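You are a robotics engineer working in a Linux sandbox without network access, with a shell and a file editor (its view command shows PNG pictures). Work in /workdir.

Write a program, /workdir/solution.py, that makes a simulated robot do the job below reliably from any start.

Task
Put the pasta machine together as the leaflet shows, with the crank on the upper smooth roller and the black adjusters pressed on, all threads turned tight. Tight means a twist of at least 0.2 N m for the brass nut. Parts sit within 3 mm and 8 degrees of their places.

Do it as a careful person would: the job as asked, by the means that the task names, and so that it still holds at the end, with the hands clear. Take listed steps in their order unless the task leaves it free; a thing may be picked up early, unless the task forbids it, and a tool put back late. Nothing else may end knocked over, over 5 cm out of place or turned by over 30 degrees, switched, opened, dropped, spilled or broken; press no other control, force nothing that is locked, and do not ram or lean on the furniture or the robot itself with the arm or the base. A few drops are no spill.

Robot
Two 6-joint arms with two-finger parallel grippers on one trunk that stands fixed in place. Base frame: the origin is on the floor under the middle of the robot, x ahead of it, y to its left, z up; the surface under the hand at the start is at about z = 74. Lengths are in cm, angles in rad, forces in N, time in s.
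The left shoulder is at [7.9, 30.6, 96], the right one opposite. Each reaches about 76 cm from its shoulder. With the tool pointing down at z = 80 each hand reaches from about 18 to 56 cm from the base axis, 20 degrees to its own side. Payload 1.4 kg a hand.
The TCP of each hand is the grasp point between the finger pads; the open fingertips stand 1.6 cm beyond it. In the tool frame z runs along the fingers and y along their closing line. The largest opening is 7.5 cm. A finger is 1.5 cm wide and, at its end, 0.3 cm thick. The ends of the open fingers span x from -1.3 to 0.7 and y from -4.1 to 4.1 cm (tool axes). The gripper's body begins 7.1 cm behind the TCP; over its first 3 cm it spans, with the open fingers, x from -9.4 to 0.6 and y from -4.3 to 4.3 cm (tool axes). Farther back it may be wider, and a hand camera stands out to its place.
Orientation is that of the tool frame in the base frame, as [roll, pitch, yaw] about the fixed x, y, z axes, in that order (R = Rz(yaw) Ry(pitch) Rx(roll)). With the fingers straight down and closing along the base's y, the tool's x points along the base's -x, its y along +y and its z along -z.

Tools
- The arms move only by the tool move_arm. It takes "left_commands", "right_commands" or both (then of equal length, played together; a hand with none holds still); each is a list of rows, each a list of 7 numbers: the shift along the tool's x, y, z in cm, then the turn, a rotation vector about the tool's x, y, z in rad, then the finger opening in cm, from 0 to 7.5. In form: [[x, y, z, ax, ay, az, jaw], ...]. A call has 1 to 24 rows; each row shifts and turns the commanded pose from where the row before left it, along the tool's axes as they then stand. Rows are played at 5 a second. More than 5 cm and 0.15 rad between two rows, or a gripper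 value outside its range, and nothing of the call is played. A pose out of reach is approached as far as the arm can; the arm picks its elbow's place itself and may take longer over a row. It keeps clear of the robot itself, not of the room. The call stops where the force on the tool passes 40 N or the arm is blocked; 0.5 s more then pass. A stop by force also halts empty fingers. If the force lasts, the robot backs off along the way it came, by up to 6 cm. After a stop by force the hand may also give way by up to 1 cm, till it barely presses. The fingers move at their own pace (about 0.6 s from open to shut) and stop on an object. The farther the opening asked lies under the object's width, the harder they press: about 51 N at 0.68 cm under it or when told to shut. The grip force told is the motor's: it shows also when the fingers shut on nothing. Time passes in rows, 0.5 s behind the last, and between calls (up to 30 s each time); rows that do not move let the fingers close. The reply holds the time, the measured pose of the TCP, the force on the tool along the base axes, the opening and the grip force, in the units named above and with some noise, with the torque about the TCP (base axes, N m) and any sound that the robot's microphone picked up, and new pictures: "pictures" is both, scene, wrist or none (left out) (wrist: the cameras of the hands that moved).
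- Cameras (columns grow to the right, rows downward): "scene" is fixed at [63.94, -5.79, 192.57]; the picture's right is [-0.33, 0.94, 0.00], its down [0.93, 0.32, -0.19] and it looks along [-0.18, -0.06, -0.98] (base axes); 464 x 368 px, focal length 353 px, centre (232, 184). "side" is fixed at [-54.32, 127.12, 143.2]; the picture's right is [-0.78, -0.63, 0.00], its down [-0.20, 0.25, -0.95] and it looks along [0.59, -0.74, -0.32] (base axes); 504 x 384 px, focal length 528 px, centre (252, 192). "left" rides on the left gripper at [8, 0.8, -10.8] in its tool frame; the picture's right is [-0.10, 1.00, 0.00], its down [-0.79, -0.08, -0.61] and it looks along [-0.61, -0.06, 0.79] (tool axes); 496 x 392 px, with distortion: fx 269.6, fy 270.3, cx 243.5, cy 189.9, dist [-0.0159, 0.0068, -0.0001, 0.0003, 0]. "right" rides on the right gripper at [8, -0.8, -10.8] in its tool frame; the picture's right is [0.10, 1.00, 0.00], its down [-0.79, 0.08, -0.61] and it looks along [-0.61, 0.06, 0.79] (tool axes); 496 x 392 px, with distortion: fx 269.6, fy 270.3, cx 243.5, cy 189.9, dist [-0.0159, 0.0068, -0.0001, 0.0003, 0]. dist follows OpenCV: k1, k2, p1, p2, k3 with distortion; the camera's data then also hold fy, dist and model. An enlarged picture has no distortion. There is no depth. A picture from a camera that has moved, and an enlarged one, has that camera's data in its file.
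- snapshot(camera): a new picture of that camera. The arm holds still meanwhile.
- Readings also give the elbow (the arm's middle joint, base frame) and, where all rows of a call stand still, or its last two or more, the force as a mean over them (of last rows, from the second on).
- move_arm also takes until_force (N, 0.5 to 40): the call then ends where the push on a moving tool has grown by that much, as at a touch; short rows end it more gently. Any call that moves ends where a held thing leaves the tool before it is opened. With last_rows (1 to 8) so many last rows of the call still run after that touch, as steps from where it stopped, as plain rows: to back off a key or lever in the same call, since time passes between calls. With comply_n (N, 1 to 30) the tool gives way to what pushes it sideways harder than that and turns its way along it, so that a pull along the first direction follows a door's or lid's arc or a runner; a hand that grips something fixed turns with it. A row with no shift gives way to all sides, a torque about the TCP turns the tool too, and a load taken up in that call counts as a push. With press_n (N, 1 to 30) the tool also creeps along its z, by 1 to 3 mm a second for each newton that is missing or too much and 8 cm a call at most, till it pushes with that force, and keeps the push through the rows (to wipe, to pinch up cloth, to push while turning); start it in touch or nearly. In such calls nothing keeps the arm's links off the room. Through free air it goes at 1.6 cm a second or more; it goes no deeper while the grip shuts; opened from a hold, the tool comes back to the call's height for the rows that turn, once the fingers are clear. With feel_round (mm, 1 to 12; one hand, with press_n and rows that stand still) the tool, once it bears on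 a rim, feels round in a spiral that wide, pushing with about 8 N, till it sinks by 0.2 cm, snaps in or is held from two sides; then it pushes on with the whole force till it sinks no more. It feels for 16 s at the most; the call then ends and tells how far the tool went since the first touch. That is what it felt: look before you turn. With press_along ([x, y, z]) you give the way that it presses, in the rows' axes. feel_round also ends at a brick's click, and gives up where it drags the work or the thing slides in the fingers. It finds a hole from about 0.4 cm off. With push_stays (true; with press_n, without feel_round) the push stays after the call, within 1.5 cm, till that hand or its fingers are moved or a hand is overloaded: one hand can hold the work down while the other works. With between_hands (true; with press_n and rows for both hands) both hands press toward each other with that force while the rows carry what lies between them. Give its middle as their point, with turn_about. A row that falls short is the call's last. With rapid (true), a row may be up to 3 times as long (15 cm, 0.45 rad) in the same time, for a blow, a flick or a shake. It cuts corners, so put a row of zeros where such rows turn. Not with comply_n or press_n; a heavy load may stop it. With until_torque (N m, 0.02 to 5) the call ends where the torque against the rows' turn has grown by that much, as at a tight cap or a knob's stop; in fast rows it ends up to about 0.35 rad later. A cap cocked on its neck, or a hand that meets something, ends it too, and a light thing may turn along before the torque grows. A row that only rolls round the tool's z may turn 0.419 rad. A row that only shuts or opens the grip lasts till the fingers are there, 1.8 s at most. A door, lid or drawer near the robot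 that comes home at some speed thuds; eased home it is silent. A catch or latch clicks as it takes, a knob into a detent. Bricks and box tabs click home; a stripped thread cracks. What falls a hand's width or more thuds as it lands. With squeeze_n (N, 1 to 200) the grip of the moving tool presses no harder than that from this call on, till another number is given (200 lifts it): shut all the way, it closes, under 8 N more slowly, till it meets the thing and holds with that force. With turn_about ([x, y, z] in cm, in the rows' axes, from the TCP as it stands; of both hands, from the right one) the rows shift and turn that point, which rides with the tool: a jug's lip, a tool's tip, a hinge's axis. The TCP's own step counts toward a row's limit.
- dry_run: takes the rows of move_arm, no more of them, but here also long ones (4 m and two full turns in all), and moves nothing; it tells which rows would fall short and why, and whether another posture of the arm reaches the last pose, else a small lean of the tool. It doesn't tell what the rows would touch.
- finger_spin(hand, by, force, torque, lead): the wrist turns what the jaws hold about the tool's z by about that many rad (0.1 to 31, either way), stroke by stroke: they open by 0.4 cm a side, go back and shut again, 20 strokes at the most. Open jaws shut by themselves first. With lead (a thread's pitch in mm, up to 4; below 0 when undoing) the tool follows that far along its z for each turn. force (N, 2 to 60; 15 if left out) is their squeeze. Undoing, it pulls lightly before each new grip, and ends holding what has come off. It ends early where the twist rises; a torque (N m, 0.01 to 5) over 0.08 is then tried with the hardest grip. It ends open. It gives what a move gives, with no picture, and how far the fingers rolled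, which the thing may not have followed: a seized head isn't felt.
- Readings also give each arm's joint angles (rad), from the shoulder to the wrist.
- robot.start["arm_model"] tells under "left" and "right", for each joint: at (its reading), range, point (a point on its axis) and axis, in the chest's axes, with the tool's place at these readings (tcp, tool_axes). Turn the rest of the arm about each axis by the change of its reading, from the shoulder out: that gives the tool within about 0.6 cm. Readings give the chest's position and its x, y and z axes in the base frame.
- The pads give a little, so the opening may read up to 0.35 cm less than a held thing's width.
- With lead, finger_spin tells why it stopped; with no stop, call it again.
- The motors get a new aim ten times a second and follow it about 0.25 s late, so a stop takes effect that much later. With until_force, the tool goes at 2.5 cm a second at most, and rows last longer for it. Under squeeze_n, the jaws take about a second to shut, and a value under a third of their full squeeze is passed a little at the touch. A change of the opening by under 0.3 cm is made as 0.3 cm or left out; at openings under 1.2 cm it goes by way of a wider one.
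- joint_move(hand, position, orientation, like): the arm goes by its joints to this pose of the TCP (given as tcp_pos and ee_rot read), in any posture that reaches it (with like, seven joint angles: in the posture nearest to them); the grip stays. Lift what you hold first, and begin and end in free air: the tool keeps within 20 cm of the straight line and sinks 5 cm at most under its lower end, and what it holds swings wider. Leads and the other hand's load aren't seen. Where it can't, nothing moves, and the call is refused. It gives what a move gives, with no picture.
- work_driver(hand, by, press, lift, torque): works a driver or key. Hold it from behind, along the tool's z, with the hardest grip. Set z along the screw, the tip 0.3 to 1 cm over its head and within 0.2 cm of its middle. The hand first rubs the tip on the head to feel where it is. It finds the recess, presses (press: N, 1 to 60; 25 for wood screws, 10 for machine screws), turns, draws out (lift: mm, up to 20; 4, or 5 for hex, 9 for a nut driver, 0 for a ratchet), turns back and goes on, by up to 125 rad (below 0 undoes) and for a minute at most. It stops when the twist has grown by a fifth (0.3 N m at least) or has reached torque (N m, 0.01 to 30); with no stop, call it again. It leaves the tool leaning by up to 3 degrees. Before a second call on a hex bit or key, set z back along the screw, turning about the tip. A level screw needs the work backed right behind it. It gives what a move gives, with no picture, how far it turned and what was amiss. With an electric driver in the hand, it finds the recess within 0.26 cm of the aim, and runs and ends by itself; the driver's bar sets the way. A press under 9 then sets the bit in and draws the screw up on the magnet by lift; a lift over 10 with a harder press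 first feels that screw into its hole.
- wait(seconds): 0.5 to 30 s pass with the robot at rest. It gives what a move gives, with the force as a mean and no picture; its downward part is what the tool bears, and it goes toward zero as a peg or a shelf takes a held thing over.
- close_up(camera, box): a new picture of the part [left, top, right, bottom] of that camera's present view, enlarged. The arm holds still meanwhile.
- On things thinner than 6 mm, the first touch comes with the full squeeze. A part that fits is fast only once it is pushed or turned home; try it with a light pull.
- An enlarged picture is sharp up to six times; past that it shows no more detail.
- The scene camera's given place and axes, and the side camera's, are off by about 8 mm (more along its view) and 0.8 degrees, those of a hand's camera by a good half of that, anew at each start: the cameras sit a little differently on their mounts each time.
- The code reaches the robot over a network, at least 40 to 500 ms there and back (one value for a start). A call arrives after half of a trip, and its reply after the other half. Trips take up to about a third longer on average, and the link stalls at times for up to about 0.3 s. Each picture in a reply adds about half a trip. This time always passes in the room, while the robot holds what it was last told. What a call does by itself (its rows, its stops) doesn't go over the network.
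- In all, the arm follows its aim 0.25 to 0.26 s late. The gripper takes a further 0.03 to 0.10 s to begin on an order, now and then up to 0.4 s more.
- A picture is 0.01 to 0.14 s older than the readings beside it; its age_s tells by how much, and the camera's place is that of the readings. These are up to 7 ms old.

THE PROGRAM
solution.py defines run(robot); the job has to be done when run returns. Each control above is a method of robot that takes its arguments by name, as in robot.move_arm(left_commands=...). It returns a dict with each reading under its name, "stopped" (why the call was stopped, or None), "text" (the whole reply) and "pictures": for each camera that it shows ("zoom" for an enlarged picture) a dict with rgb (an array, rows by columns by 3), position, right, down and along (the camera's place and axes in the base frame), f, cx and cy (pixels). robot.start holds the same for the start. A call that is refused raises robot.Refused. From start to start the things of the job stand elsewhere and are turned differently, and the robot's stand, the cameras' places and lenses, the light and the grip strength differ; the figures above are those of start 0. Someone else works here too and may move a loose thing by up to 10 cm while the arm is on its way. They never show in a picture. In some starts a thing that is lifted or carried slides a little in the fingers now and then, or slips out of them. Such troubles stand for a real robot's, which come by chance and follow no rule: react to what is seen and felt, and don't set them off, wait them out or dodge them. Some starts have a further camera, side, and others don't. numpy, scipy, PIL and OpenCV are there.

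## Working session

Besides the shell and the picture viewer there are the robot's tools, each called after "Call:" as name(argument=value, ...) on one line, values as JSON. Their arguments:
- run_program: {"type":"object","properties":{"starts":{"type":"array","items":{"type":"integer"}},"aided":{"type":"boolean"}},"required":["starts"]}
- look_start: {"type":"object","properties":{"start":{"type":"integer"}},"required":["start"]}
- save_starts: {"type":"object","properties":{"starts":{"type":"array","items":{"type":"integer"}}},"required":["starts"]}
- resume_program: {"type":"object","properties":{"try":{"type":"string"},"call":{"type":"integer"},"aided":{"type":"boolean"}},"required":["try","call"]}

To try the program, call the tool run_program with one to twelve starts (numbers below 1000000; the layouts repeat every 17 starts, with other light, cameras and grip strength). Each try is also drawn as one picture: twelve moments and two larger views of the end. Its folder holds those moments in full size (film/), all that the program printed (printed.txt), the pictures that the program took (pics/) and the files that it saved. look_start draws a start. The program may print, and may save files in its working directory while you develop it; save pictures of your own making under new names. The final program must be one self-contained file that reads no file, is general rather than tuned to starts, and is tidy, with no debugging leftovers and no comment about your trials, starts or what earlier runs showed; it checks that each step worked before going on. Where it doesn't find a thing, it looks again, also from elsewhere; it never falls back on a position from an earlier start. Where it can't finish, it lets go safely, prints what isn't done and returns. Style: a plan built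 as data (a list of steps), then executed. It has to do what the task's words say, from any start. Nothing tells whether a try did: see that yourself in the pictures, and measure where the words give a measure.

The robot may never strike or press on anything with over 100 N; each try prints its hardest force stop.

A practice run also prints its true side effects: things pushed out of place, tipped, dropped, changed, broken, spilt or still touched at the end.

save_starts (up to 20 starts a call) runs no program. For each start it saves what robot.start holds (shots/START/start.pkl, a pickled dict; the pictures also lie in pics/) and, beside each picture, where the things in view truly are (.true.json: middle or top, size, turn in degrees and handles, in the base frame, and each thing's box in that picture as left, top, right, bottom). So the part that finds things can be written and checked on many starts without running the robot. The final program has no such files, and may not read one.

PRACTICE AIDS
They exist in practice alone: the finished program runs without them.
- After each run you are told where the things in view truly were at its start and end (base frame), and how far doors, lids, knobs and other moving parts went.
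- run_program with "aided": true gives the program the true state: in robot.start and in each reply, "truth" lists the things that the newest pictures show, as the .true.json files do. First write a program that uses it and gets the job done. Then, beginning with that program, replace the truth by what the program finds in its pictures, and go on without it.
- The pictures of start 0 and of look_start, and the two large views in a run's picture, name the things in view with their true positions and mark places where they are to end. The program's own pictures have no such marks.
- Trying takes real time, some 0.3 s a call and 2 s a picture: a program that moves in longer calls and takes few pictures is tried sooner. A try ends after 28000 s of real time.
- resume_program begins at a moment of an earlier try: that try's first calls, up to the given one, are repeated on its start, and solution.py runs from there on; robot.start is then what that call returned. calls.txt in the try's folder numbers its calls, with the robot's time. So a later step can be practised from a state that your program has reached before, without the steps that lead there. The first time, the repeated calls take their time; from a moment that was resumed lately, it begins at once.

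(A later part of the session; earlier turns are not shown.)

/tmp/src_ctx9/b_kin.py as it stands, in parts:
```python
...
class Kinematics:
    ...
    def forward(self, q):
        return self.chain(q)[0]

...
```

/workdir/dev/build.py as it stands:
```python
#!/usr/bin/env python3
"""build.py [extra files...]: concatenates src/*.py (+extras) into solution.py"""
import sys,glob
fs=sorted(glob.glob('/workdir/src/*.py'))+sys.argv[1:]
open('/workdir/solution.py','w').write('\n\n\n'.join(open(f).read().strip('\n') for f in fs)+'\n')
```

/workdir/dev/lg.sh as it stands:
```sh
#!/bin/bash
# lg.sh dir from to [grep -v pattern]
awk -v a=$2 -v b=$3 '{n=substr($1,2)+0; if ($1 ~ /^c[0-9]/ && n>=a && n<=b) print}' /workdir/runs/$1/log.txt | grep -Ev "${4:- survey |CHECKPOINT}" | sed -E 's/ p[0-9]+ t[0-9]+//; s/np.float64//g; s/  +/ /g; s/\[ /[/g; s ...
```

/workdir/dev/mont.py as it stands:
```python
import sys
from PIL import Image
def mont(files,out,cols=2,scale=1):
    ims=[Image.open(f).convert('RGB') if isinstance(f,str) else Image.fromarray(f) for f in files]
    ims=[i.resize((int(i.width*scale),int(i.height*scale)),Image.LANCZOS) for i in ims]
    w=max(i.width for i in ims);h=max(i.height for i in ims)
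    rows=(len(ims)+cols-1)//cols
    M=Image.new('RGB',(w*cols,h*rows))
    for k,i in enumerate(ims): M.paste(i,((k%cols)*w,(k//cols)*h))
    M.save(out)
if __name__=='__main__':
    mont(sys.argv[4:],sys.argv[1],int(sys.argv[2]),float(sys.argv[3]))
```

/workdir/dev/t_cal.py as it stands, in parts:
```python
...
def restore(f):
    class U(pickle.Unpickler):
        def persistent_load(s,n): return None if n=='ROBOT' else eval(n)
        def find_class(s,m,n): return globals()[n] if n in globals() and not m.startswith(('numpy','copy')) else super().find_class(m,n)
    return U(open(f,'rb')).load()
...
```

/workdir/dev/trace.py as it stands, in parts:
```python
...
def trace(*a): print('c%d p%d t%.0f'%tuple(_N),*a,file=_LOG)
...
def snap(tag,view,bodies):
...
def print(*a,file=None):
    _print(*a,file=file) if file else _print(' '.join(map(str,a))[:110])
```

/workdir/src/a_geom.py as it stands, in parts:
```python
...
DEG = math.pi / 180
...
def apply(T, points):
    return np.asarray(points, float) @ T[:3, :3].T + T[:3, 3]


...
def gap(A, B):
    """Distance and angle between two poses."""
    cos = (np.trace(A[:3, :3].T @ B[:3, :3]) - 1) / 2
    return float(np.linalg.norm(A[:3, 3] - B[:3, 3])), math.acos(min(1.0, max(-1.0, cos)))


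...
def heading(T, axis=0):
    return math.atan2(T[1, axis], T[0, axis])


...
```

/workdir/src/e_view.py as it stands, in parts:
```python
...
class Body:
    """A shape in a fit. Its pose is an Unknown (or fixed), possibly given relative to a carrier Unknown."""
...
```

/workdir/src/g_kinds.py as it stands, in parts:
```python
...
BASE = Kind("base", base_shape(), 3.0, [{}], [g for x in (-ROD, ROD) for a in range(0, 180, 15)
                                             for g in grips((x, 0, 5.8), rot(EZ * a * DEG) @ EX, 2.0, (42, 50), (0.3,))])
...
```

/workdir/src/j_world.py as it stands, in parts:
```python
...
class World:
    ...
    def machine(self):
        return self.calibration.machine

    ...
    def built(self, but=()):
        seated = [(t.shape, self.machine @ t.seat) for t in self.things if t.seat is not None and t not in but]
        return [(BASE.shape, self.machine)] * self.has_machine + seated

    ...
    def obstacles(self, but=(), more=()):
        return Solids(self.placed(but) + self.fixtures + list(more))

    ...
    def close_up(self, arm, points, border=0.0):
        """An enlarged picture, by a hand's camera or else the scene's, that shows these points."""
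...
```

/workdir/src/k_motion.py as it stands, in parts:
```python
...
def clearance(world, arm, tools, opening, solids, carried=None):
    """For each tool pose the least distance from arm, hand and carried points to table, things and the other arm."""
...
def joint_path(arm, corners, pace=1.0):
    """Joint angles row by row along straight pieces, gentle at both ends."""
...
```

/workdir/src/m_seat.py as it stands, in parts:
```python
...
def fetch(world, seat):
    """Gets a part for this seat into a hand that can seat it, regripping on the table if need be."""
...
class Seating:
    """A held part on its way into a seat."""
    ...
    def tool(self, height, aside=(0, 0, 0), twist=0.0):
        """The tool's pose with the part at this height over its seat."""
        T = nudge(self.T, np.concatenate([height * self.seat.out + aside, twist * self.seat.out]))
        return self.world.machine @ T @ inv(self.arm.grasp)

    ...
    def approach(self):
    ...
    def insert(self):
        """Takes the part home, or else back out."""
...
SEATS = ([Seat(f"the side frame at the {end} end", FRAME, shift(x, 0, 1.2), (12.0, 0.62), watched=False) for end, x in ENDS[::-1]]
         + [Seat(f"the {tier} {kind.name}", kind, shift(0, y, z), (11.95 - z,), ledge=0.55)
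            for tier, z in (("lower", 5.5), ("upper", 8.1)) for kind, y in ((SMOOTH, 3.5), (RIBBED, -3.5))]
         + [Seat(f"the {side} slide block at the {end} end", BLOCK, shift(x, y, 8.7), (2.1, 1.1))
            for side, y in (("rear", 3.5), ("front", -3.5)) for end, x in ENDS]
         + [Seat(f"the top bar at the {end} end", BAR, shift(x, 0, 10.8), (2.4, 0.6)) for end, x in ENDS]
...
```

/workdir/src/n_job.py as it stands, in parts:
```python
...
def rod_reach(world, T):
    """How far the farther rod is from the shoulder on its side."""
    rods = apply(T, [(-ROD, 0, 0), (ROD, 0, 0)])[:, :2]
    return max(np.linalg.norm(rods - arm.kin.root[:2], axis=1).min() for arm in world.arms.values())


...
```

```bash
cd /workdir; for s in 94 95 96 97 98 99; do echo == $s; grep -E "berth|slide_base|slid|base " runs/050_start$s/log.txt | grep -v STEP | cut -c1-200 | head -12; done; bash dev/lg.sh 050_start94 44 130 | cut -c1-200 | head -50
```

```text
== 94
c17 p13 t8 survey slide block [([45.9, -8.8, 75.0], 117, np.float64(0.78)), ([71.8, 32.2, 75.0], 106, np.float64(0.73)), ([33.6, 16.7, 75.0], 28, np.float64(0.73)), ([38.3, 17.6, 75.0], 122, np.float6
c47 p25 t92 berth [43.    1.5  73.89] -90.0
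c64 p29 t124 thing slide block score 0.87 [-0.26 -0.23 -0.04] turn 0.1 [44.95 -9.16 74.86]
c64 p29 t124 pick right slide block off 0.35 0.1 room 0.67 margin 1.26
c70 p30 t133 held slide block support 0.78 seen 170 [0.07 0.14 0.01] [-0.34 -1.03 -0.03] width 2.31
c72 p31 t137 held slide block support 0.81 seen 171 [-0.01  0.02  0.  ] [0.03 0.45 0.08] width 2.31
c74 p31 t141 put slide block [ 0.07 -0.02 -0.09]
c80 p32 t155 thing slide block score 0.91 [-0.19  0.07  0.01] turn 1.3 [37.17 17.48 74.9 ]
c80 p32 t155 pick left slide block off 0.20 1.3 room 0.71 margin 0.87
c85 p33 t162 held slide block support 0.89 seen 158 [-0.02 -0.01  0.03] [-0.03 -0.91 -0.02] width 2.31
c87 p34 t167 held slide block support 0.89 seen 158 [-0.01  0.    0.01] [-0.08 -0.02  0.05] width 2.31
c89 p34 t170 put slide block [-0.23 -0.   -0.11]
== 95
c14 p10 t8 survey slide block [([61.7, 1.8, 75.0], 10, np.float64(0.82)), ([35.0, 13.1, 75.0], 36, np.float64(0.82)), ([37.1, 20.3, 75.0], 138, np.float64(0.71)), ([36.8, 6.9, 75.0], 74, np.float64(0.
c42 p22 t92 berth [43.   3.  73.9] -102.0
c63 p26 t137 thing slide block score 0.94 [-0.11 -0.13  0.16] turn 3.0 [36.39  7.81 74.93]
c63 p26 t137 pick right slide block off 0.24 3.0 room 0.78 margin 0.66
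c70 p27 t148 held slide block support 0.94 seen 156 [ 0.09 -0.05 -0.07] [ 0.25 -0.43 -0.38] width 2.32
c72 p28 t153 held slide block support 0.87 seen 158 [ 0.01 -0.01 -0.01] [-0.01  0.16 -0.02] width 2.32
c74 p28 t157 put slide block [-0.02 -0.02 -0.23]
c102 p33 t214 slide [42.98  3.51 73.95] -101.68251680124698 [[4.5, 3.0, 0.7], [3.5, 3.6, -3.5]]
c124 p43 t235 survey slide block [([37.2, -29.9, 74.9], 60, np.float64(0.79)), ([61.5, 3.1, 74.9], 11, np.float64(0.78)), ([34.7, 14.1, 74.9], 40, np.float64(0.77)), ([36.7, 21.3, 74.9], 137, np.float
c386 p102 t782 thing slide block score 0.93 [-0.41 -0.19 -0.25] turn 0.9 [ 36.79 -30.07  74.71]
c386 p102 t782 pick right slide block off 0.53 0.9 room 0.63 margin 0.27
c391 p103 t791 held slide block support 0.88 seen 110 [ 0.04 -0.03 -0.08] [ 0.07  0.51 -0.31] width 2.32
== 96
c17 p13 t9 survey slide block [([46.2, -21.0, 75.0], 96, np.float64(0.86)), ([28.7, 27.8, 75.0], 156, np.float64(0.8)), ([31.9, 2.3, 75.0], 119, np.float64(0.76)), ([38.4, 11.4, 75.0], 134, np.float64
c46 p25 t90 berth [43.    0.   73.83] 90.0
c64 p29 t131 thing slide block score 0.96 [-0.31  0.04  0.06] turn 3.2 [38.19 11.24 74.86]
c64 p29 t131 pick left slide block off 0.32 3.2 room 0.87 margin 0.88
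c71 p30 t141 held slide block support 0.91 seen 149 [-0.05 -0.01  0.  ] [ 0.07 -0.54 -0.09] width 2.31
c74 p31 t147 held slide block support 0.86 seen 149 [ 0.01 -0.    0.  ] [-0.03 -0.1   0.02] width 2.31
c76 p31 t151 put slide block [ 0.17  0.15 -0.03]
c90 p33 t179 slide [43.42 -0.11 73.77] 89.51356498178515 [[4.2, -1.0, -3.0], [5.4, 0.5, -3.2]]
c113 p46 t197 survey slide block [([46.2, -21.2, 74.7], 95, np.float64(0.86)), ([40.1, 47.9, 74.7], 176, np.float64(0.81)), ([32.0, 2.2, 74.7], 119, np.float64(0.75)), ([28.8, 27.7, 74.7], 156, np.flo
c257 p77 t489 thing slide block score 0.94 [ 0.05  0.06 -0.01] turn 2.1 [ 46.17 -21.17  74.76]
c257 p77 t489 pick right slide block off 0.08 2.1 room 1.05 margin 1.01
c262 p78 t497 held slide block support 0.88 seen 176 [0.13 0.11 0.15] [-0.34 -0.14  0.06] width 2.31
== 97
c14 p10 t9 survey slide block [([39.3, -1.2, 75.0], 173, np.float64(0.81)), ([55.6, 23.2, 75.0], 2, np.float64(0.77)), ([34.6, 40.5, 75.0], 125, np.float64(0.76)), ([34.8, 45.4, 75.0], 150, np.float64
c43 p22 t88 berth [37.    7.5  74.03] 84.0
c64 p26 t133 thing slide block score 0.89 [-0.1   0.18  0.06] turn 0.2 [39.22 -1.63 75.04]
c64 p26 t133 pick right slide block off 0.22 0.2 room 0.71 margin 1.12
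c70 p27 t143 held slide block support 0.77 seen 172 [ 0.06 -0.14  0.12] [ 0.27 -0.65 -0.29] width 2.31
c72 p28 t148 held slide block support 0.91 seen 173 [-0.01 -0.01  0.  ] [-0.21 -0.42  0.13] width 2.31
c74 p28 t152 put slide block [1.02 0.19 0.57]
c118 p36 t249 slide [36.94  7.03 74.06] 85.75213913341145 [[3.6, -2.1, -3.7], [5.2, 1.6, -4.3]]
c139 p46 t271 survey slide block [([35.2, 44.8, 75.0], 150, np.float64(0.85)), ([34.9, 39.9, 75.0], 119, np.float64(0.78)), ([55.8, 22.4, 75.0], 2, np.float64(0.75)), ([49.8, -23.9, 75.0], 89, np.floa
c151 p56 t284 survey slide block [([35.2, 44.7, 75.0], 149, np.float64(0.81)), ([55.8, 22.4, 75.0], 0, np.float64(0.77)), ([35.0, 39.8, 75.0], 119, np.float64(0.74)), ([49.9, -23.9, 75.0], 83, np.floa
c163 p66 t295 survey slide block [([35.2, 44.7, 75.0], 149, np.float64(0.84)), ([55.8, 22.4, 75.0], 0, np.float64(0.77)), ([35.0, 39.8, 75.0], 119, np.float64(0.76)), ([49.8, -23.9, 75.0], 89, np.floa
c323 p106 t606 survey slide block [([35.0, 44.7, 75.2], 149, np.float64(0.82)), ([55.6, 22.4, 75.2], 0, np.float64(0.76)), ([34.8, 39.8, 75.2], 119, np.float64(0.74)), ([49.5, -24.0, 75.2], 89, np.flo
== 98
c16 p12 t8 survey slide block [([66.2, -8.9, 74.9], 0, np.float64(0.87)), ([68.8, 4.5, 74.9], 106, np.float64(0.87)), ([64.2, 9.0, 74.9], 171, np.float64(0.79)), ([71.6, -5.3, 74.9], 148, np.float64(0
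c43 p24 t86 berth [43.    1.5  73.84] -90.0
c86 p32 t170 slide [43.19  1.56 73.89] -91.91423388345243 [[7.5, -0.9, 0.9], [3.4, -1.0, 0.5]]
c108 p44 t188 survey slide block [([68.0, -7.7, 74.8], 0, np.float64(0.87)), ([70.5, 5.7, 74.8], 107, np.float64(0.83)), ([73.4, -4.0, 74.8], 147, np.float64(0.83)), ([65.8, 10.2, 74.8], -5, np.float6
c210 p77 t373 survey slide block [([68.0, -7.6, 74.9], 0, np.float64(0.86)), ([73.3, -4.0, 74.9], 147, np.float64(0.83)), ([70.5, 5.8, 74.9], 107, np.float64(0.83)), ([65.7, 10.2, 74.9], 172, np.float
c272 p91 t509 thing slide block score 0.76 [-0.05 -0.06 -0.  ] turn 0.6 [67.9  -7.69 74.88]
c272 p91 t509 pick right slide block off 0.07 0.6 room 0.69 margin 0.65
c277 p92 t516 held slide block support 0.77 seen 111 [0.02 0.01 0.02] [ 0.07 -0.72  0.03] width 1.78
c279 p93 t523 held slide block support 0.75 seen 105 [-0.    0.    0.01] [ 0.06 -0.08 -0.02] width 1.78
c281 p93 t526 put slide block [0.19 0.3  0.28]
c288 p94 t542 thing slide block score 0.94 [ 0.08 -0.08  0.01] turn 2.8 [41.26 19.71 74.91]
c288 p94 t542 pick left slide block off 0.11 2.8 room 0.99 margin 0.67
== 99
c17 p13 t10 survey slide block [([67.4, 1.4, 74.9], 105, np.float64(0.85)), ([77.6, 29.5, 74.9], 136, np.float64(0.82)), ([34.4, -12.4, 74.9], 0, np.float64(0.82)), ([38.7, -12.4, 74.9], 165, np.float
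c47 p25 t99 berth [43.    1.5  73.94] -90.0
c77 p30 t165 slide [43.34  1.72 73.96] -91.1466236884447 [[5.1, 1.3, -3.7], [3.3, 1.1, -0.5]]
c101 p43 t186 survey slide block [([68.4, 0.3, 74.9], 105, np.float64(0.88)), ([78.5, 28.3, 74.9], 137, np.float64(0.83)), ([35.3, -13.5, 74.9], 0, np.float64(0.82)), ([39.6, -13.6, 74.9], 164, np.flo
c247 p87 t474 survey slide block [([68.3, 0.4, 74.9], 105, np.float64(0.84)), ([39.5, -13.5, 74.9], 165, np.float64(0.82)), ([35.2, -13.5, 74.9], 0, np.float64(0.81)), ([78.4, 28.4, 74.9], 137, np.flo
c268 p101 t511 survey slide block [([68.3, 0.4, 74.9], 105, np.float64(0.85)), ([39.5, -13.5, 74.9], 165, np.float64(0.82)), ([35.2, -13.5, 74.9], 0, np.float64(0.81)), ([78.4, 28.4, 74.9], 137, np.fl
c299 p119 t575 survey slide block [([68.2, 0.5, 74.9], 105, np.float64(0.85)), ([39.5, -13.5, 74.9], 165, np.float64(0.81)), ([35.2, -13.4, 74.9], 178, np.float64(0.81)), ([78.3, 28.6, 74.9], 138, np.
c365 p136 t736 thing slide block score -0.00 [0. 0. 0.] turn 0.0 [ 39.46 -13.46  74.93]
c365 p136 t736 TROUBLE the slide block is not where it was 
c381 p149 t748 survey slide block [([68.2, 0.5, 74.9], 105, np.float64(0.86)), ([78.2, 28.6, 74.9], 138, np.float64(0.81)), ([39.5, -13.5, 74.9], 166, np.float64(0.81)), ([35.2, -13.4, 74.9], 0, np.fl
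c384 p150 t775 thing slide block score 0.86 [-0.15 -0.2   0.03] turn 0.4 [ 39.32 -13.67  74.96]
c384 p150 t775 pick right slide block off 0.25 0.4 room 0.50 margin 0.78
c45 sight right support .75 seen 876 strain 3.7 [-.01 -.4 -.01] [-.03 -.01 .18]
c45 sight right support .74 seen 876 strain 2.0 [.06 -.6 .09] [.19 .17 .44]
c47 sight right support .74 seen 669 strain .4 [.01 .03 .03] [-.06 -.01 .08]
c47 sight right support .77 seen 661 strain 1.1 [.01 .3 -.01] [-.33 .01 -.22]
c47 STEP bring the base within reach
c47 berth [43. 1.5 73.89] -90.0
c49 rivals [((.65), (.73), .0, 0)]
c49 thing crank score .73 [-.16 -.3 -.16] turn .2 [35.48 2.55 74.8]
c49 pick right crank off .38 .2 room .30 margin .62
c54 held crank support .58 seen 260 [.08 .14 .09] [-1.2 .11 .2] width 1.87
c54 held crank support .67 seen 259 [.03 .21 .15] [-.3 -1.07 .31] width 1.87
c56 held crank support .63 seen 256 [-.01 0. -0.] [.08 .12 -.07] width 1.87
c58 put crank [-.07 .18 -.27]
c64 rivals [((.87), (1.0), .0, 0)]
c64 thing slide block score .87 [-.26 -.23 -.04] turn .1 [44.95 -9.16 74.86]
c64 pick right slide block off .35 .1 room .67 margin 1.26
c70 held slide block support .78 seen 170 [.07 .14 .01] [-.34 -1.03 -.03] width 2.31
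c72 held slide block support .81 seen 171 [-.01 .02 0.] [.03 .45 .08] width 2.31
c74 put slide block [.07 -.02 -.09]
c80 rivals [((.91), (1.0), .0, 0)]
c80 thing slide block score .91 [-.19 .07 .01] turn 1.3 [37.17 17.48 74.9]
c80 pick left slide block off .20 1.3 room .71 margin .87
c85 held slide block support .89 seen 158 [-.02 -.01 .03] [-.03 -.91 -.02] width 2.31
c87 held slide block support .89 seen 158 [-.01 0. .01] [-.08 -.02 .05] width 2.31
c89 put slide block [-.23 -0. -.11]
c95 sight left support .73 seen 703 strain 3.8 [.2 -.05 -.01] [0. -.02 .05]
c95 sight left support .75 seen 703 strain .9 [.25 -.09 -.06] [-.11 .04 .11]
c98 sight right support .68 seen 822 strain 3.1 [.05 -.01 .02] [.2 -.05 -.14]
c98 sight right support .69 seen 822 strain 1.2 [.07 .01 0.] [.32 .05 -.19]
c102 slide [43.24 2.44 73.94] -91.85528496918649 [[3.5, 3.8, -.1], [3.2, 5.3, -3.1]]
c103 slide [43.14 2.09 73.94] -91.10400751564192 [[.0, 7.4, 2.8], [.4, 5.9, .0]]
c127 sight None support .88 seen 782 strain .6 [-.24 -.47 -.11] [.05 -.05 .23]
```

```bash
cd /workdir/dev; cat > /tmp/q.py <<'E'
import sys; sys.path.insert(0,'/workdir/dev')
from t_cal import *
import glob
for r in sys.argv[1:]:
  for f in sorted(glob.glob(f'../runs/{r}/state_*.pkl'),key=lambda f:int(f.split('_')[-1][:-4])):
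    w=restore(f); print(f.split('_')[-1][:-4],len(getattr(w,'_done',[])),w.machine[:3,3].round(1),round(heading(w.machine)/DEG,1),round(rod_reach(w,w.machine),1),end=' | ')
  print()
E
python3 /tmp/q.py 050_start94 050_start96; cd ..; grep -E "STEP|TROUBLE" runs/050_start94/log.txt | cut -c1-120 | sed -n 5,24p
```

```text
17 1 [51.1  9.7 74. ] -90.8 54.8 | 47 2 [50.3  9.6 73.9] -90.2 54.2 | 92 2 [50.3  9.6 73.9] -90.2 54.2 | 154 4 [43.4  2.3 73.9] -91.0 44.3 | 211 5 [43.4  2.4 73.9] -90.4 44.4 | 239 6 [43.7  2.3 73.9] -89.7 44.7 | 263 7 [45.2 -4.4 73.9] -88.9 46.9 | 282 8 [45.2 -4.4 73.9] -88.9 46.9 | 300 9 [45.2 -4.4 74. ] -88.9 46.9 | 317 10 [45.2 -4.4 74. ] -88.9 46.9 | 365 11 [45.1 -4.3 74. ] -88.4 46.8 | 384 12 [45.2 -4.5 74. ] -88.7 47.0 | 422 13 [45.1 -4.5 74. ] -88.8 46.9 | 443 14 [45.1 -4.5 74. ] -88.7 46.9 | 483 15 [45.1 -4.5 74. ] -88.8 46.9 | 535 16 [45.5 -4.4 74. ] -88.7 47.1 | 562 17 [45.4 -4.5 74. ] -88.6 47.2 | 
17 1 [49.2 -0.4 74. ] 91.4 48.4 | 46 2 [49.2 -0.6 73.8] 91.2 48.5 | 79 2 [49.2 -0.6 73.8] 91.2 48.5 | 125 4 [43.4 -0.5 73.8] 90.5 43.4 | 147 5 [43.3 -0.3 73.8] 90.5 43.3 | 169 6 [43.3 -0.3 73.8] 90.4 43.3 | 190 7 [43.3 -0.3 73.8] 90.3 43.2 | 214 8 [43.4 -0.1 73.8] 90.5 43.3 | 233 9 [43.4 -0.2 73.8] 90.4 43.2 | 254 10 [43.4 -0.2 73.8] 90.4 43.2 | 272 11 [43.3 -0.2 73.8] 90.6 43.2 | 333 12 [43.3 -0.2 73.8] 90.4 43.2 | 361 13 [43.3 -0.2 73.8] 90.5 43.2 | 799 14 [43.6 -0.2 73.8] 90.3 43.5 | 826 15 [43.4 -0.3 73.8] 90.7 43.3 | 1133 16 [43.3 -0.1 73.8] 90.1 43.1 | 1158 17 [43.1 -0.3 73.8] 90.8 43.1 | 1285 18 [43.2 -0.3 73.8] 91.1 43.1 | 1322 19 [43.3 -0.2 73.8] 90.3 43.2 | 1639 20 [43.3 -0.3 73.8] 90.2 43.3 | 1678 21 [43.4 -0.3 73.8] 90.3 43.3 | 1780 23 [43.3 -0.3 73.8] 90.4 43.2 | 
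c154 p66 t268 STEP fit the side frame at the crank end
c211 p78 t377 STEP fit the side frame at the guard end
c239 p85 t422 STEP fit the lower smooth roller
c263 p94 t467 STEP fit the lower ribbed roller
c282 p98 t503 STEP fit the upper smooth roller
c300 p102 t538 STEP fit the upper ribbed roller
c317 p106 t570 STEP fit the rear slide block at the guard end
c321 p107 t580 TROUBLE the slide block is not where it was 
c338 p120 t591 STEP fit the rear slide block at the guard end
c365 p126 t644 STEP fit the rear slide block at the crank end
c384 p130 t679 STEP fit the front slide block at the guard end
c396 p133 t701 TROUBLE the front slide block at the guard end has shifted too far in the fingers 
c397 p133 t703 STEP fit the front slide block at the guard end
c422 p139 t741 STEP fit the front slide block at the crank end
c443 p144 t779 STEP fit the top bar at the guard end
c483 p153 t855 STEP fit the top bar at the crank end
c535 p165 t953 STEP fit the brass nut at the guard end
c562 p171 t1004 STEP tighten the brass nut at the guard end
c562 p171 t1004 TROUBLE no hand can turn the brass nut at the guard end 
c578 p184 t1013 STEP tighten the brass nut at the guard end
```

```bash
cd /workdir; bash dev/lg.sh 050_start94 239 265 | cut -c1-200; python3 dev/mont.py /tmp/m.jpg 3 1.0 $(ls runs/050_start94/ov/02[45]*.jpg | head -6)
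```

```text
c239 measure side frame support .87 seen 162 [.01 .01 -.22] [-.32 .4 -.08]
c239 STEP fit the lower smooth roller
c242 rivals [((.98), (.8), .0, 0)]
c242 thing smooth roller score .93 [-.18 -.02 .46] turn .7 [37.93 40.4 76.45]
c242 pick left smooth roller off .50 .7 room 1.05 margin .16
c247 held smooth roller support .80 seen 180 [-.08 .01 -.03] [-.04 -.13 -.01] width 2.55
c249 sight left support .20 seen 339 strain .0 [.01 -.01 0.] [-.01 -.02 -.01]
c249 sight left support .36 seen 350 strain 12.2 [-1.03 -.84 -.11] [-.1 .35 -.87]
c250 sight left support .21 seen 346 strain .0 [0. -0. -0.] [-.01 -.01 -0.]
c250 sight left support .35 seen 350 strain 12.5 [-1.03 -.86 -.11] [-.11 .36 -.88]
c251 sight None support .20 seen 328 strain .0 [-0. -.01 -0.] [0. -0. 0.]
c251 sight None support .76 seen 272 strain 7.5 [-1.54 7.01 0.] [-.02 -.01 -1.03]
c251 held smooth roller support .77 seen 182 [-.01 -0. 0.] [.01 .08 -.04] width 2.55
c251 approach room [.74 2.95] [.29 0.] [-6.31 -1.67 6.58] [-.61 .88 -1.31]
c252 move 7.6499999999999995 [0. 0. 0.] .0 -> [-.39 .65 7.57] [.95 .05 .35] [-.5, 1.1, -.7]
c253 sight left support .21 seen 340 strain 2.7 [-.16 -.08 .04] [-.08 -0. .2]
c253 sight left support .49 seen 469 strain 14.8 [-1. 1.25 -.17] [.33 .52 .33]
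c254 sight left support .20 seen 361 strain .5 [.1 .02 -.01] [.03 -.01 -.21]
c254 sight left support .55 seen 479 strain 22.1 [-1.34 1.3 -.23] [.71 .69 .42]
c255 sight None support .83 seen 333 strain 1.4 [-.09 -.06 0.] [-.01 0. .19]
c255 held smooth roller support .77 seen 184 [-.03 .01 .02] [-.01 1.22 .13] width 2.55
c256 move [6.75 4.5] [0. 0. 0.] .0 -> [.26 .15 5.16] [.92 -.52 .31] [2.5, -3.0, -2.9]
c257 move 1.662884501592682 [.13 .07 0.] .0 -> [-.01 .08 1.58] [.01 .33 .07] [-.3, .0, -1.9]
c258 move .3 [.13 .07 0.] .0 -> [.21 .11 .43] [-.1 .15 .01] [-.4, .3, -1.9]
c259 move -1.2 [.11 .06 0.] .0 -> [.18 .07 -.09] [.13 -.16 -.07] [-.5, .0, 10.3]
c263 measure smooth roller support .81 seen 160 [.01 .02 .04] [0. .14 .07]
c263 STEP fit the lower ribbed roller
```

View /tmp/m.jpg

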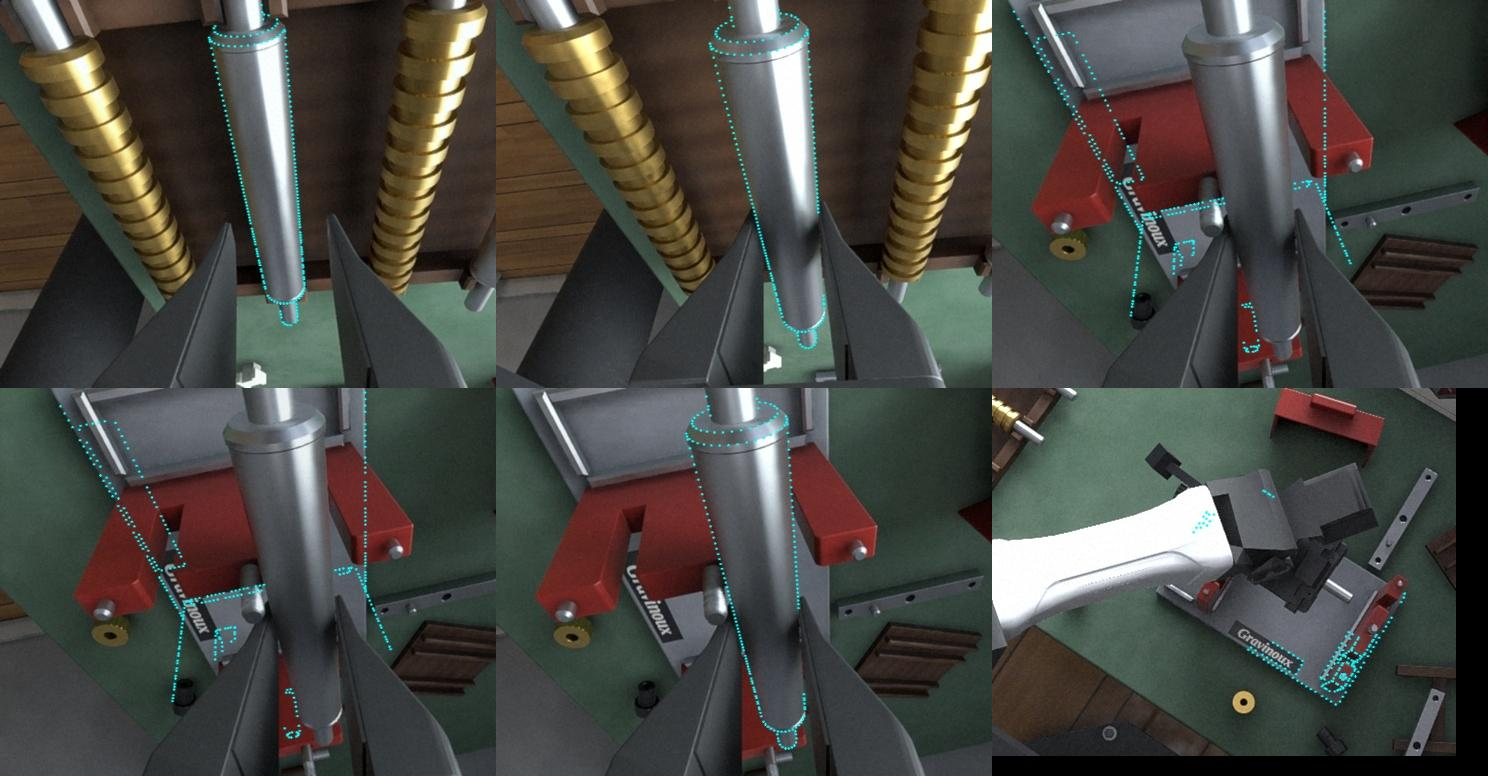

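```bash
cd /workdir/dev; cat > /tmp/q.py <<'E'
import sys; sys.path.insert(0,'/workdir/dev')
from t_cal import *
import glob
n=0
for r in sorted(glob.glob('../runs/04[1-8]_*')+glob.glob('../runs/05*')):
  last=None; out=[]; mx=0
  for f in sorted(glob.glob(f'{r}/state_*.pkl'),key=lambda f:int(f.split('_')[-1][:-4])):
    try: w=restore(f)
    except Exception as e: continue
    d=len(getattr(w,'_done',[]))
    if last is not None and d!=4 and d!=3 and gap(last,w.machine)[0]>1.6: out.append((f.split('_')[-1][:-4],d,(w.machine[:3,3]-last[:3,3]).round(1).tolist(),round(rod_reach(w,w.machine),1)))
    last=w.machine; mx=d
  n+=mx>10
  if out: print(r[-11:],out)
print(n)
E
python3 /tmp/q.py; cat ../src/b_kin.py
```

```text
041_start56 [('48', 2, [1.8, 0.2, -0.1], np.float64(53.3))]
043_start63 [('76', 2, [0.7, -1.5, -0.1], np.float64(61.2))]
044_start65 [('70', 2, [1.8, -0.4, -0.1], np.float64(57.2))]
044_start67 [('45', 2, [1.5, 0.9, -0.1], np.float64(57.7))]
044_start69 [('47', 2, [-5.6, -0.7, -0.1], np.float64(64.3))]
045_start75 [('67', 2, [-0.7, -1.5, 0.0], np.float64(51.5))]
046_start79 [('85', 2, [-0.2, -2.0, -0.4], np.float64(48.5))]
046_start81 [('72', 2, [1.0, 1.2, 0.0], np.float64(53.7)), ('533', 7, [0.7, -4.9, 0.0], np.float64(44.5))]
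048_start90 [('43', 2, [2.2, -1.1, -0.3], np.float64(53.5))]
050_start94 [('263', 7, [1.5, -6.7, 0.0], np.float64(46.9))]
050_start98 [('43', 2, [1.7, 1.1, -0.1], np.float64(53.7))]
30
# ---------------------------------------------------------------- arm kinematics

class Kinematics:
    """Closed-form model of one arm: swivel, shoulder, elbow, wrist pitch, wrist roll, tool spin."""

    UPPER, FORE, FORE_BEND = 26.4, math.hypot(24.5, 6.0), math.atan2(24.5, 6.0)
    OUTSET, NECK, REACH, CRANK, STRAIGHTEST = 2.0, 7.4, 16.63, 4.4, 0.4
    HOME = np.diag([-1.0, 1.0, -1.0])

    def __init__(self, start, hand):
        model = start["arm_model"][hand]
        chest = np.array(start["chest position"], float)
        self.root = np.array([model["point"][0][0], model["point"][0][1], model["point"][1][2]]) + chest
        self.side = -1.0 if hand == "left" else 1.0
        self.limits = np.array([model["range"][i] for i in (0, 1, 3, 4, 5, 6)])
        self.least = np.where(np.arange(6) == 2, self.STRAIGHTEST, self.limits[:, 0])

    def solve(self, T):
        """Joint angles (n, 6), the margin to the nearest limit in rad, and elbow and wrist points."""
        T = np.asarray(T).reshape(-1, 4, 4)
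        R = T[:, :3, :3]
        centre = T[:, :3, 3] - self.REACH * R[:, :, 2] - self.CRANK * R[:, :, 0] - self.root
        swivel = np.arctan2(centre[:, 1], centre[:, 0])
        c, s = np.cos(swivel)[:, None], np.sin(swivel)[:, None]
        B = R @ self.HOME
        M0, M1, M2 = c * B[:, 0] + s * B[:, 1], c * B[:, 1] - s * B[:, 0], B[:, 2]
        pitch = np.arctan2(M0[:, 2], M2[:, 2])
        roll = -np.arcsin(np.clip(M1[:, 2], -1, 1))
        spin = np.arctan2(M1[:, 0], M1[:, 1])
        r = np.hypot(centre[:, 0], centre[:, 1]) - self.OUTSET + self.NECK * np.sin(pitch)
        z = centre[:, 2] + self.NECK * np.cos(pitch)
        span = np.hypot(r, z)
        cos = (span ** 2 - self.UPPER ** 2 - self.FORE ** 2) / (2 * self.UPPER * self.FORE)
        bend = np.arccos(np.clip(cos, -1, 1))
        shoulder = np.arctan2(r, z) - np.arctan2(self.FORE * np.sin(bend), self.UPPER + self.FORE * np.cos(bend))
        elbow = bend - self.FORE_BEND + math.pi / 2
        q = np.stack([self.side * swivel, shoulder, elbow, pitch - shoulder - elbow + math.pi,
                      math.pi / 2 - self.side * roll, -self.side * spin], 1)
        margin = np.minimum(q - self.limits[:, 0], self.limits[:, 1] - q).min(1)
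        margin = np.minimum(margin, np.where(cos < 1, bend - 0.25, -0.25 - (span - self.UPPER - self.FORE) / 10))
        out = np.concatenate([c, s, 0 * c], 1)
        joint = lambda radius, height: self.root + (radius[:, None] + self.OUTSET) * out + height[:, None] * EZ
        points = np.stack([joint(self.UPPER * np.sin(shoulder), self.UPPER * np.cos(shoulder)), joint(r, z),
                           centre + self.root], 1)
        return q, margin, points

    def margin(self, T):
        return self.solve(T)[1]

    def chain(self, q):
        """The tool's pose, and a point on each joint's axis and the axis."""
        pitch = q[1] + q[2] + q[3] - math.pi
        fore = q[1] + q[2] - math.pi / 2 + self.FORE_BEND
        swivel = rot(EZ * self.side * q[0])
        out, across = swivel[:, 0], swivel[:, 1]
        shoulder = self.root + self.OUTSET * out
        elbow = shoulder + self.UPPER * (math.sin(q[1]) * out + math.cos(q[1]) * EZ)
        wrist = elbow + self.FORE * (math.sin(fore) * out + math.cos(fore) * EZ)
        neck = swivel @ rot(EY * pitch)
        centre = wrist - self.NECK * neck[:, 2]
        R = neck @ rot(EX * self.side * (math.pi / 2 - q[4])) @ rot(-EZ * self.side * q[5]) @ self.HOME
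        axes = np.array([self.side * EZ, across, across, across, -self.side * neck[:, 0], self.side * R[:, 2]])
        T = pose(centre + self.REACH * R[:, 2] + self.CRANK * R[:, 0], R)
        return T, np.array([self.root, shoulder, elbow, wrist, centre, centre]), axes

    def forward(self, q):
        return self.chain(q)[0]

    def jacobian(self, q, point):
        """Shift of a point that rides on the tool, and the turn, per rad of each joint (6 x 6)."""
        _, origins, axes = self.chain(q)
        return np.vstack([np.cross(axes, point - origins).T, axes.T])

    def holding_torque(self, q):
        """What the motors give to carry the arm's own weight, in N m."""
        T, origins, axes = self.chain(q)
        masses = ((1, 1.2, (origins[1] + origins[2]) / 2), (2, 0.85, (origins[2] + origins[3]) / 2), (3, 0.45, origins[3]),
                  (4, 0.4, origins[4]), (5, 0.7, apply(T, (-self.CRANK, 0, -10))))
        return sum((np.arange(6) <= link) * np.cross(axes, at - origins)[:, 2] * mass * 0.0981 for link, mass, at in masses)


def read_pose(reply, hand):
    return pose(reply[hand + "_tcp_pos"], Rotation.from_euler("xyz", reply[hand + "_ee_rot"]).as_matrix())


def read_joints(reply, hand):
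    return np.array(reply[hand + "_joint angles"], float)[[0, 1, 3, 4, 5, 6]]
```

```bash
cd /workdir; cat > /tmp/x.py <<'E'
_go=go_along
def go_along(world, arm, corners, rest=1):
    def where(tag):
        v=world.close_up(None, apply(world.machine,BASE.shape.corners),10.0)
        snap('where',v,[Body(s,T) for s,T in world.built()])
    where('before')
    carried = apply(arm.grasp, arm.held.shape.outline) if arm.held else None
    tools=np.array([arm.kin.forward(q) for q in joint_path(arm,corners)])
    trace('PATH',arm.hand,len(corners))
    for T,r in zip(tools,clearance(world,arm,tools,arm.width,world.obstacles(),carried)): trace('   ',T[:3,3],T[:3,2],T[:3,0],'%.2f'%r)
    _go(world,arm,corners,rest)
    trace('ARRIVED',arm.tool[:3,3],arm.reply[arm.hand+'_wrist_force'])
    where('after')
def main(robot):
    world=restore(robot,'/workdir/runs/050_start94/state_239.pkl')
    arm,T=fetch(world,SEATS[2]); s=Seating(world,arm,SEATS[2],T); s.approach()
E
python3 dev/build.py dev/trace.py /tmp/x.py
```

```text
(no output)
```

Call:
resume_program(try="050_start94", call=239)

```text
start 94: the program ran to its end; ended at 453 s after 20 calls; force stops 0; side effects: pm smooth0 is still touched; picture: runs/051_start94/film.png
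truly, at the start (base frame, cm): machine base middle [51.3, 11.0, 80.6], turned -91.0 degrees; smooth roller middle [39.2, 40.0, 76.6], turned -91.0 degrees; ribbed roller middle [45.7, 39.8, 76.6], turned -91.0 degrees; smooth roller middle [52.2, 39.7, 76.6], turned -91.0 degrees; ribbed roller middle [32.7, 40.1, 76.6], turned -91.0 degrees; slide block middle [72.0, 31.9, 75.0], turned -72.0 degrees; slide block middle [38.4, 17.1, 75.0], turned 123.0 degrees; side frame middle [64.9, -19.5, 79.9], turned -119.0 degrees; top bar middle [39.8, -24.9, 76.3], turned 100.0 degrees; slide block middle [33.7, 16.2, 75.0], turned 27.0 degrees; slide block middle [46.1, -9.4, 75.0], turned -63.0 degrees; side frame middle [61.5, -25.6, 79.9], turned -119.0 degrees; top bar middle [61.1, -10.1, 75.1], turned 92.0 degrees; gear guard middle [64.0, 2.9, 79.4], turned -165.0 degrees; crank handle middle [36.6, 2.4, 75.0], turned -110.0 degrees; brass nut middle [55.4, -39.5, 74.9], turned 56.0 degrees
truly, at the end (base frame, cm): machine base middle [45.6, -1.1, 80.6], turned -88.0 degrees; smooth roller middle [49.4, -3.0, 88.4], turned -88.0 degrees; ribbed roller middle [45.7, 39.8, 76.6], turned -91.0 degrees; smooth roller middle [52.2, 39.7, 76.6], turned -91.0 degrees; ribbed roller middle [32.7, 40.1, 76.6], turned -91.0 degrees; slide block middle [72.0, 31.9, 75.0], turned -72.0 degrees; slide block middle [60.0, 32.5, 75.0], turned 90.0 degrees; side frame middle [46.0, -11.3, 80.3], turned -88.0 degrees; top bar middle [39.8, -24.9, 76.3], turned 100.0 degrees; slide block middle [33.7, 16.2, 75.0], turned 27.0 degrees; slide block middle [53.8, -32.0, 75.0], turned -121.0 degrees; side frame middle [45.4, 5.3, 80.3], turned -88.0 degrees; top bar middle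 [61.1, -10.1, 75.1], turned 92.0 degrees; gear guard middle [64.0, 2.9, 79.4], turned -165.0 degrees; crank handle middle [44.4, -40.6, 75.0], turned 179.0 degrees; brass nut middle [55.4, -39.5, 74.9], turned 56.0 degrees
```

```bash
cd /workdir; bash dev/lg.sh 051_start94 0 100 | cut -c1-200 | tail -32; python3 dev/mont.py /tmp/m.jpg 3 1.0 $(ls runs/051_start94/ov/*where.jpg | tail -3)
```

```text
c13 [38.35 41.22 81.34] [.01 -.18 -.98] [.02 .98 -.18] 2.00
c13 [38.35 41.22 83.5] [.01 -.18 -.98] [.02 .98 -.18] 2.95
c13 [40.17 39.85 85.18] [.01 -.17 -.99] [.02 .99 -.17] 2.95
c13 [42.54 37.67 86.18] [.02 -.15 -.99] [.02 .99 -.15] 2.95
c13 [44.62 35.21 87.17] [.03 -.14 -.99] [.02 .99 -.14] 2.95
c13 [46.4 32.51 88.14] [.05 -.13 -.99] [.02 .99 -.13] 2.95
c13 [47.85 29.62 89.08] [.06 -.13 -.99] [.02 .99 -.13] 2.95
c13 [48.97 26.57 90.] [.07 -.13 -.99] [.02 .99 -.13] 2.95
c13 [49.76 23.41 90.89] [.09 -.13 -.99] [.02 .99 -.13] 2.95
c13 [50.21 20.18 91.74] [.1 -.13 -.99] [.02 .99 -.13] 2.95
c13 [50.34 16.91 92.57] [.12 -.14 -.98] [.02 .99 -.13] 2.95
c13 [50.15 13.63 93.36] [.13 -.14 -.98] [.02 .99 -.14] 2.95
c13 [49.64 10.39 94.13] [.14 -.15 -.98] [.02 .99 -.15] 2.95
c13 [48.84 7.2 94.85] [.16 -.17 -.97] [.03 .99 -.16] 2.95
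c13 [47.74 4.09 95.54] [.17 -.18 -.97] [.03 .98 -.18] 2.95
c13 [47.13 2.4 94.32] [.17 -.19 -.97] [.03 .98 -.19] 2.95
c13 [47.08 2.44 90.96] [.17 -.19 -.97] [.03 .98 -.19] 2.91
c13 [47.08 2.44 88.8] [.17 -.19 -.97] [.03 .98 -.19] 1.72
c13 [47.04 2.47 87.9] [.17 -.19 -.97] [.03 .98 -.19] .88
c14 ARRIVED [46.77 2.01 87.04] [1.6, -1.6, -2.0]
c16 sight left support .11 seen 332 strain .0 [0. -0. .01] [-.01 -.01 0.]
c16 sight left support .37 seen 376 strain 9.3 [-.44 .73 -.11] [.32 .37 -1.87]
c17 sight left support .12 seen 339 strain .0 [-0. -.01 .01] [-.02 -.01 -0.]
c17 sight left support .36 seen 384 strain 9.3 [-.44 .73 -.11] [.33 .39 -1.86]
c18 sight None support .20 seen 324 strain .0 [-0. -.01 0.] [0. -0. 0.]
c18 sight None support .82 seen 264 strain 3.9 [-1.14 5.5 0.] [-.01 -0. -2.27]
c18 held smooth roller support .78 seen 181 [-0. -0. -0.] [-0. .1 -.05] width 2.55
c18 approach room [.63 2.95] [.48 .29] [-4.27 -.96 6.78] [-.32 .57 -2.58]
c19 move 7.6499999999999995 [0. 0. 0.] .0 -> [-.23 .54 8.88] [1.19 -1.31 .2] [-4.1, 3.2, -3.5]
c20 sight left support .79 seen 373 strain 8.1 [-.29 .09 -.04] [.17 .22 .26]
c20 held smooth roller support .83 seen 191 [-0. -0. .02] [0. -.12 0.] width 2.55
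c20 END real 352 cpu 6 rss 267
```

View /tmp/m.jpg

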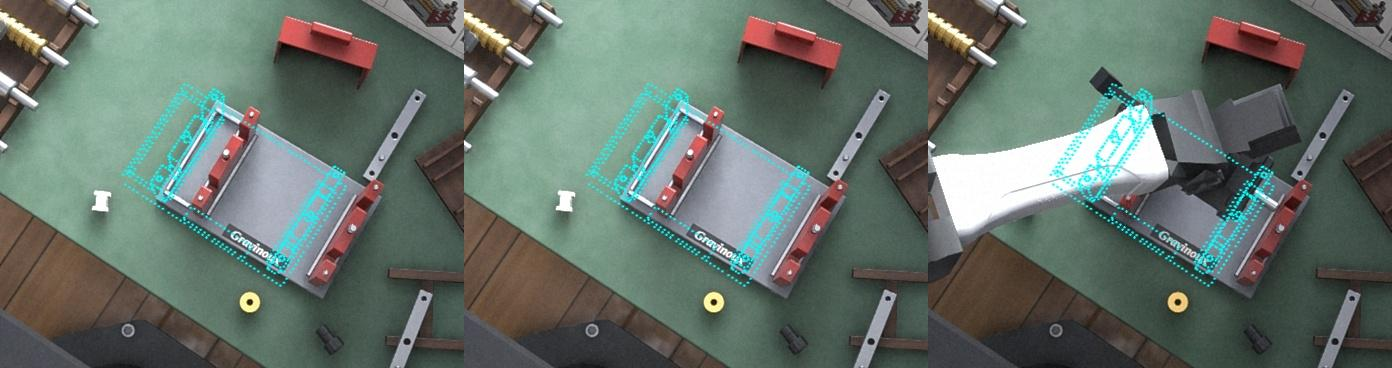

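```bash
cd /workdir; bash dev/lg.sh 051_start94 0 4 | cut -c1-200 | head -40; python3 dev/mont.py /tmp/m.jpg 3 1.0 $(ls runs/051_start94/ov/*where.jpg | head -2) runs/050_start94/ov/0239_measure.jpg; bash dev/lg.sh 050_start94 225 239 | cut -c1-200 | tail
```

```text
c1 PATH right 2
c1 [41.07 9.2 84.73] [.82 -0. -.57] [-.57 -.02 -.82] -.74
c1 [41.98 7.34 85.37] [.81 -.03 -.59] [-.59 -.04 -.81] .97
c1 [43.18 4.32 86.36] [.78 -.06 -.62] [-.63 -.05 -.78] 2.95
c1 [44.09 1.2 87.36] [.75 -.09 -.66] [-.66 -.06 -.75] 2.95
c1 [44.69 -2. 88.34] [.71 -.12 -.69] [-.7 -.07 -.71] 2.37
c1 [44.98 -5.22 89.32] [.67 -.15 -.72] [-.74 -.07 -.67] 1.65
c1 [44.94 -8.49 90.3] [.63 -.17 -.76] [-.77 -.07 -.63] 2.38
c1 [44.57 -11.73 91.27] [.59 -.19 -.79] [-.81 -.06 -.59] 2.95
c1 [43.87 -14.9 92.22] [.54 -.21 -.82] [-.84 -.05 -.54] 2.95
c1 [42.82 -18. 93.17] [.49 -.21 -.85] [-.87 -.04 -.49] 2.95
c1 [41.42 -20.96 94.11] [.43 -.22 -.87] [-.9 -.02 -.44] 2.95
c1 [39.7 -23.72 95.03] [.38 -.21 -.9] [-.92 .01 -.39] 2.95
c1 [37.64 -26.27 95.93] [.33 -.2 -.92] [-.94 .03 -.34] 2.95
c1 [35.26 -28.55 96.82] [.27 -.18 -.94] [-.96 .06 -.29] 2.95
c1 [32.6 -30.48 97.68] [.22 -.15 -.96] [-.97 .09 -.24] 2.95
c1 [29.69 -32.01 98.51] [.17 -.12 -.98] [-.97 .13 -.19] 2.95
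c1 [26.57 -33.07 99.31] [.13 -.07 -.99] [-.98 .16 -.14] 2.95
c1 [24.51 -33.48 99.81] [.11 -.04 -.99] [-.98 .19 -.11] 2.95
c1 [23.65 -33.59 100.] [.1 -.02 -1.] [-.98 .2 -.1] 2.95
c2 ARRIVED [23.52 -33.44 99.69] [.7, -.1, .8]
c4 PATH left 2
c4 [23.98 33.68 99.59] [.09 .01 -1.] [-.98 -.16 -.09] 2.95
c4 [24.58 34.14 99.06] [.09 .01 -1.] [-.99 -.09 -.09] 2.95
c4 [25.57 34.89 98.14] [.08 -.01 -1.] [-1. .03 -.08] 2.95
c4 [26.59 35.64 97.16] [.07 -.02 -1.] [-.99 .15 -.07] 2.95
c4 [27.62 36.4 96.12] [.06 -.03 -1.] [-.96 .27 -.07] 2.95
c4 [28.66 37.14 95.] [.06 -.05 -1.] [-.92 .38 -.07] 2.95
c4 [29.7 37.86 93.83] [.05 -.06 -1.] [-.87 .49 -.07] 2.95
c4 [30.75 38.55 92.59] [.04 -.08 -1.] [-.8 .59 -.08] 2.95
c4 [31.79 39.19 91.29] [.04 -.09 -1.] [-.73 .68 -.09] 2.95
c4 [32.82 39.79 89.94] [.03 -.1 -.99] [-.64 .76 -.1] 2.95
c4 [33.82 40.34 88.54] [.02 -.12 -.99] [-.54 .83 -.11] 2.95
c4 [34.8 40.82 87.1] [.02 -.13 -.99] [-.43 .89 -.13] 2.95
c4 [35.74 41.23 85.62] [.01 -.15 -.99] [-.32 .94 -.14] 2.95
c4 [36.63 41.56 84.1] [.01 -.16 -.99] [-.21 .97 -.16] 2.95
c4 [37.47 41.82 82.56] [0. -.18 -.98] [-.09 .98 -.18] 2.95
c4 [37.95 41.94 81.6] [-0. -.19 -.98] [-.01 .98 -.19] 2.95
c4 [38.14 41.98 81.2] [-0. -.19 -.98] [.02 .98 -.19] 2.73
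c228 move [12.3 10.6] [0. 0. 0.] .0 -> [-.07 .18 11.11] [.66 .15 .22] [.0, .3, -3.0]
c229 move 7.608842865808118 [0. 0. 0.] .0 -> [-.05 .19 8.21] [.72 .2 .22] [-.2, -.6, -1.3]
c230 move 4.713368233834082 [0. 0. 0.] .0 -> [-.04 .24 5.18] [.35 .34 .14] [.0, 1.0, -2.2]
c231 move 1.6836571195099426 [0. 0. 0.] .0 -> [-.01 .21 2.12] [.35 .26 -.13] [.6, .2, -1.8]
c232 move 1.3199999999999998 [0. 0. 0.] .0 -> [-.23 0. 2.02] [.31 .38 .12] [1.2, -.7, -1.6]
c233 move [-.48] [-.11 0. 0.] .0 -> [-.05 .19 -.08] [.3 .3 -.22] [-1.0, .2, -1.6]
c234 move [-.78] [0. 0. 0.] .0 -> [-.02 .23 -.2] [.29 .34 -.14] [-.6, -1.2, -1.5]
c235 move -1.2 [-.01 .12 0.] .0 -> [-.07 .18 -.27] [.26 .33 -0.] [-1.6, -2.6, 4.2]
c239 measure side frame support .87 seen 162 [.01 .01 -.22] [-.32 .4 -.08]
c239 STEP fit the lower smooth roller
```

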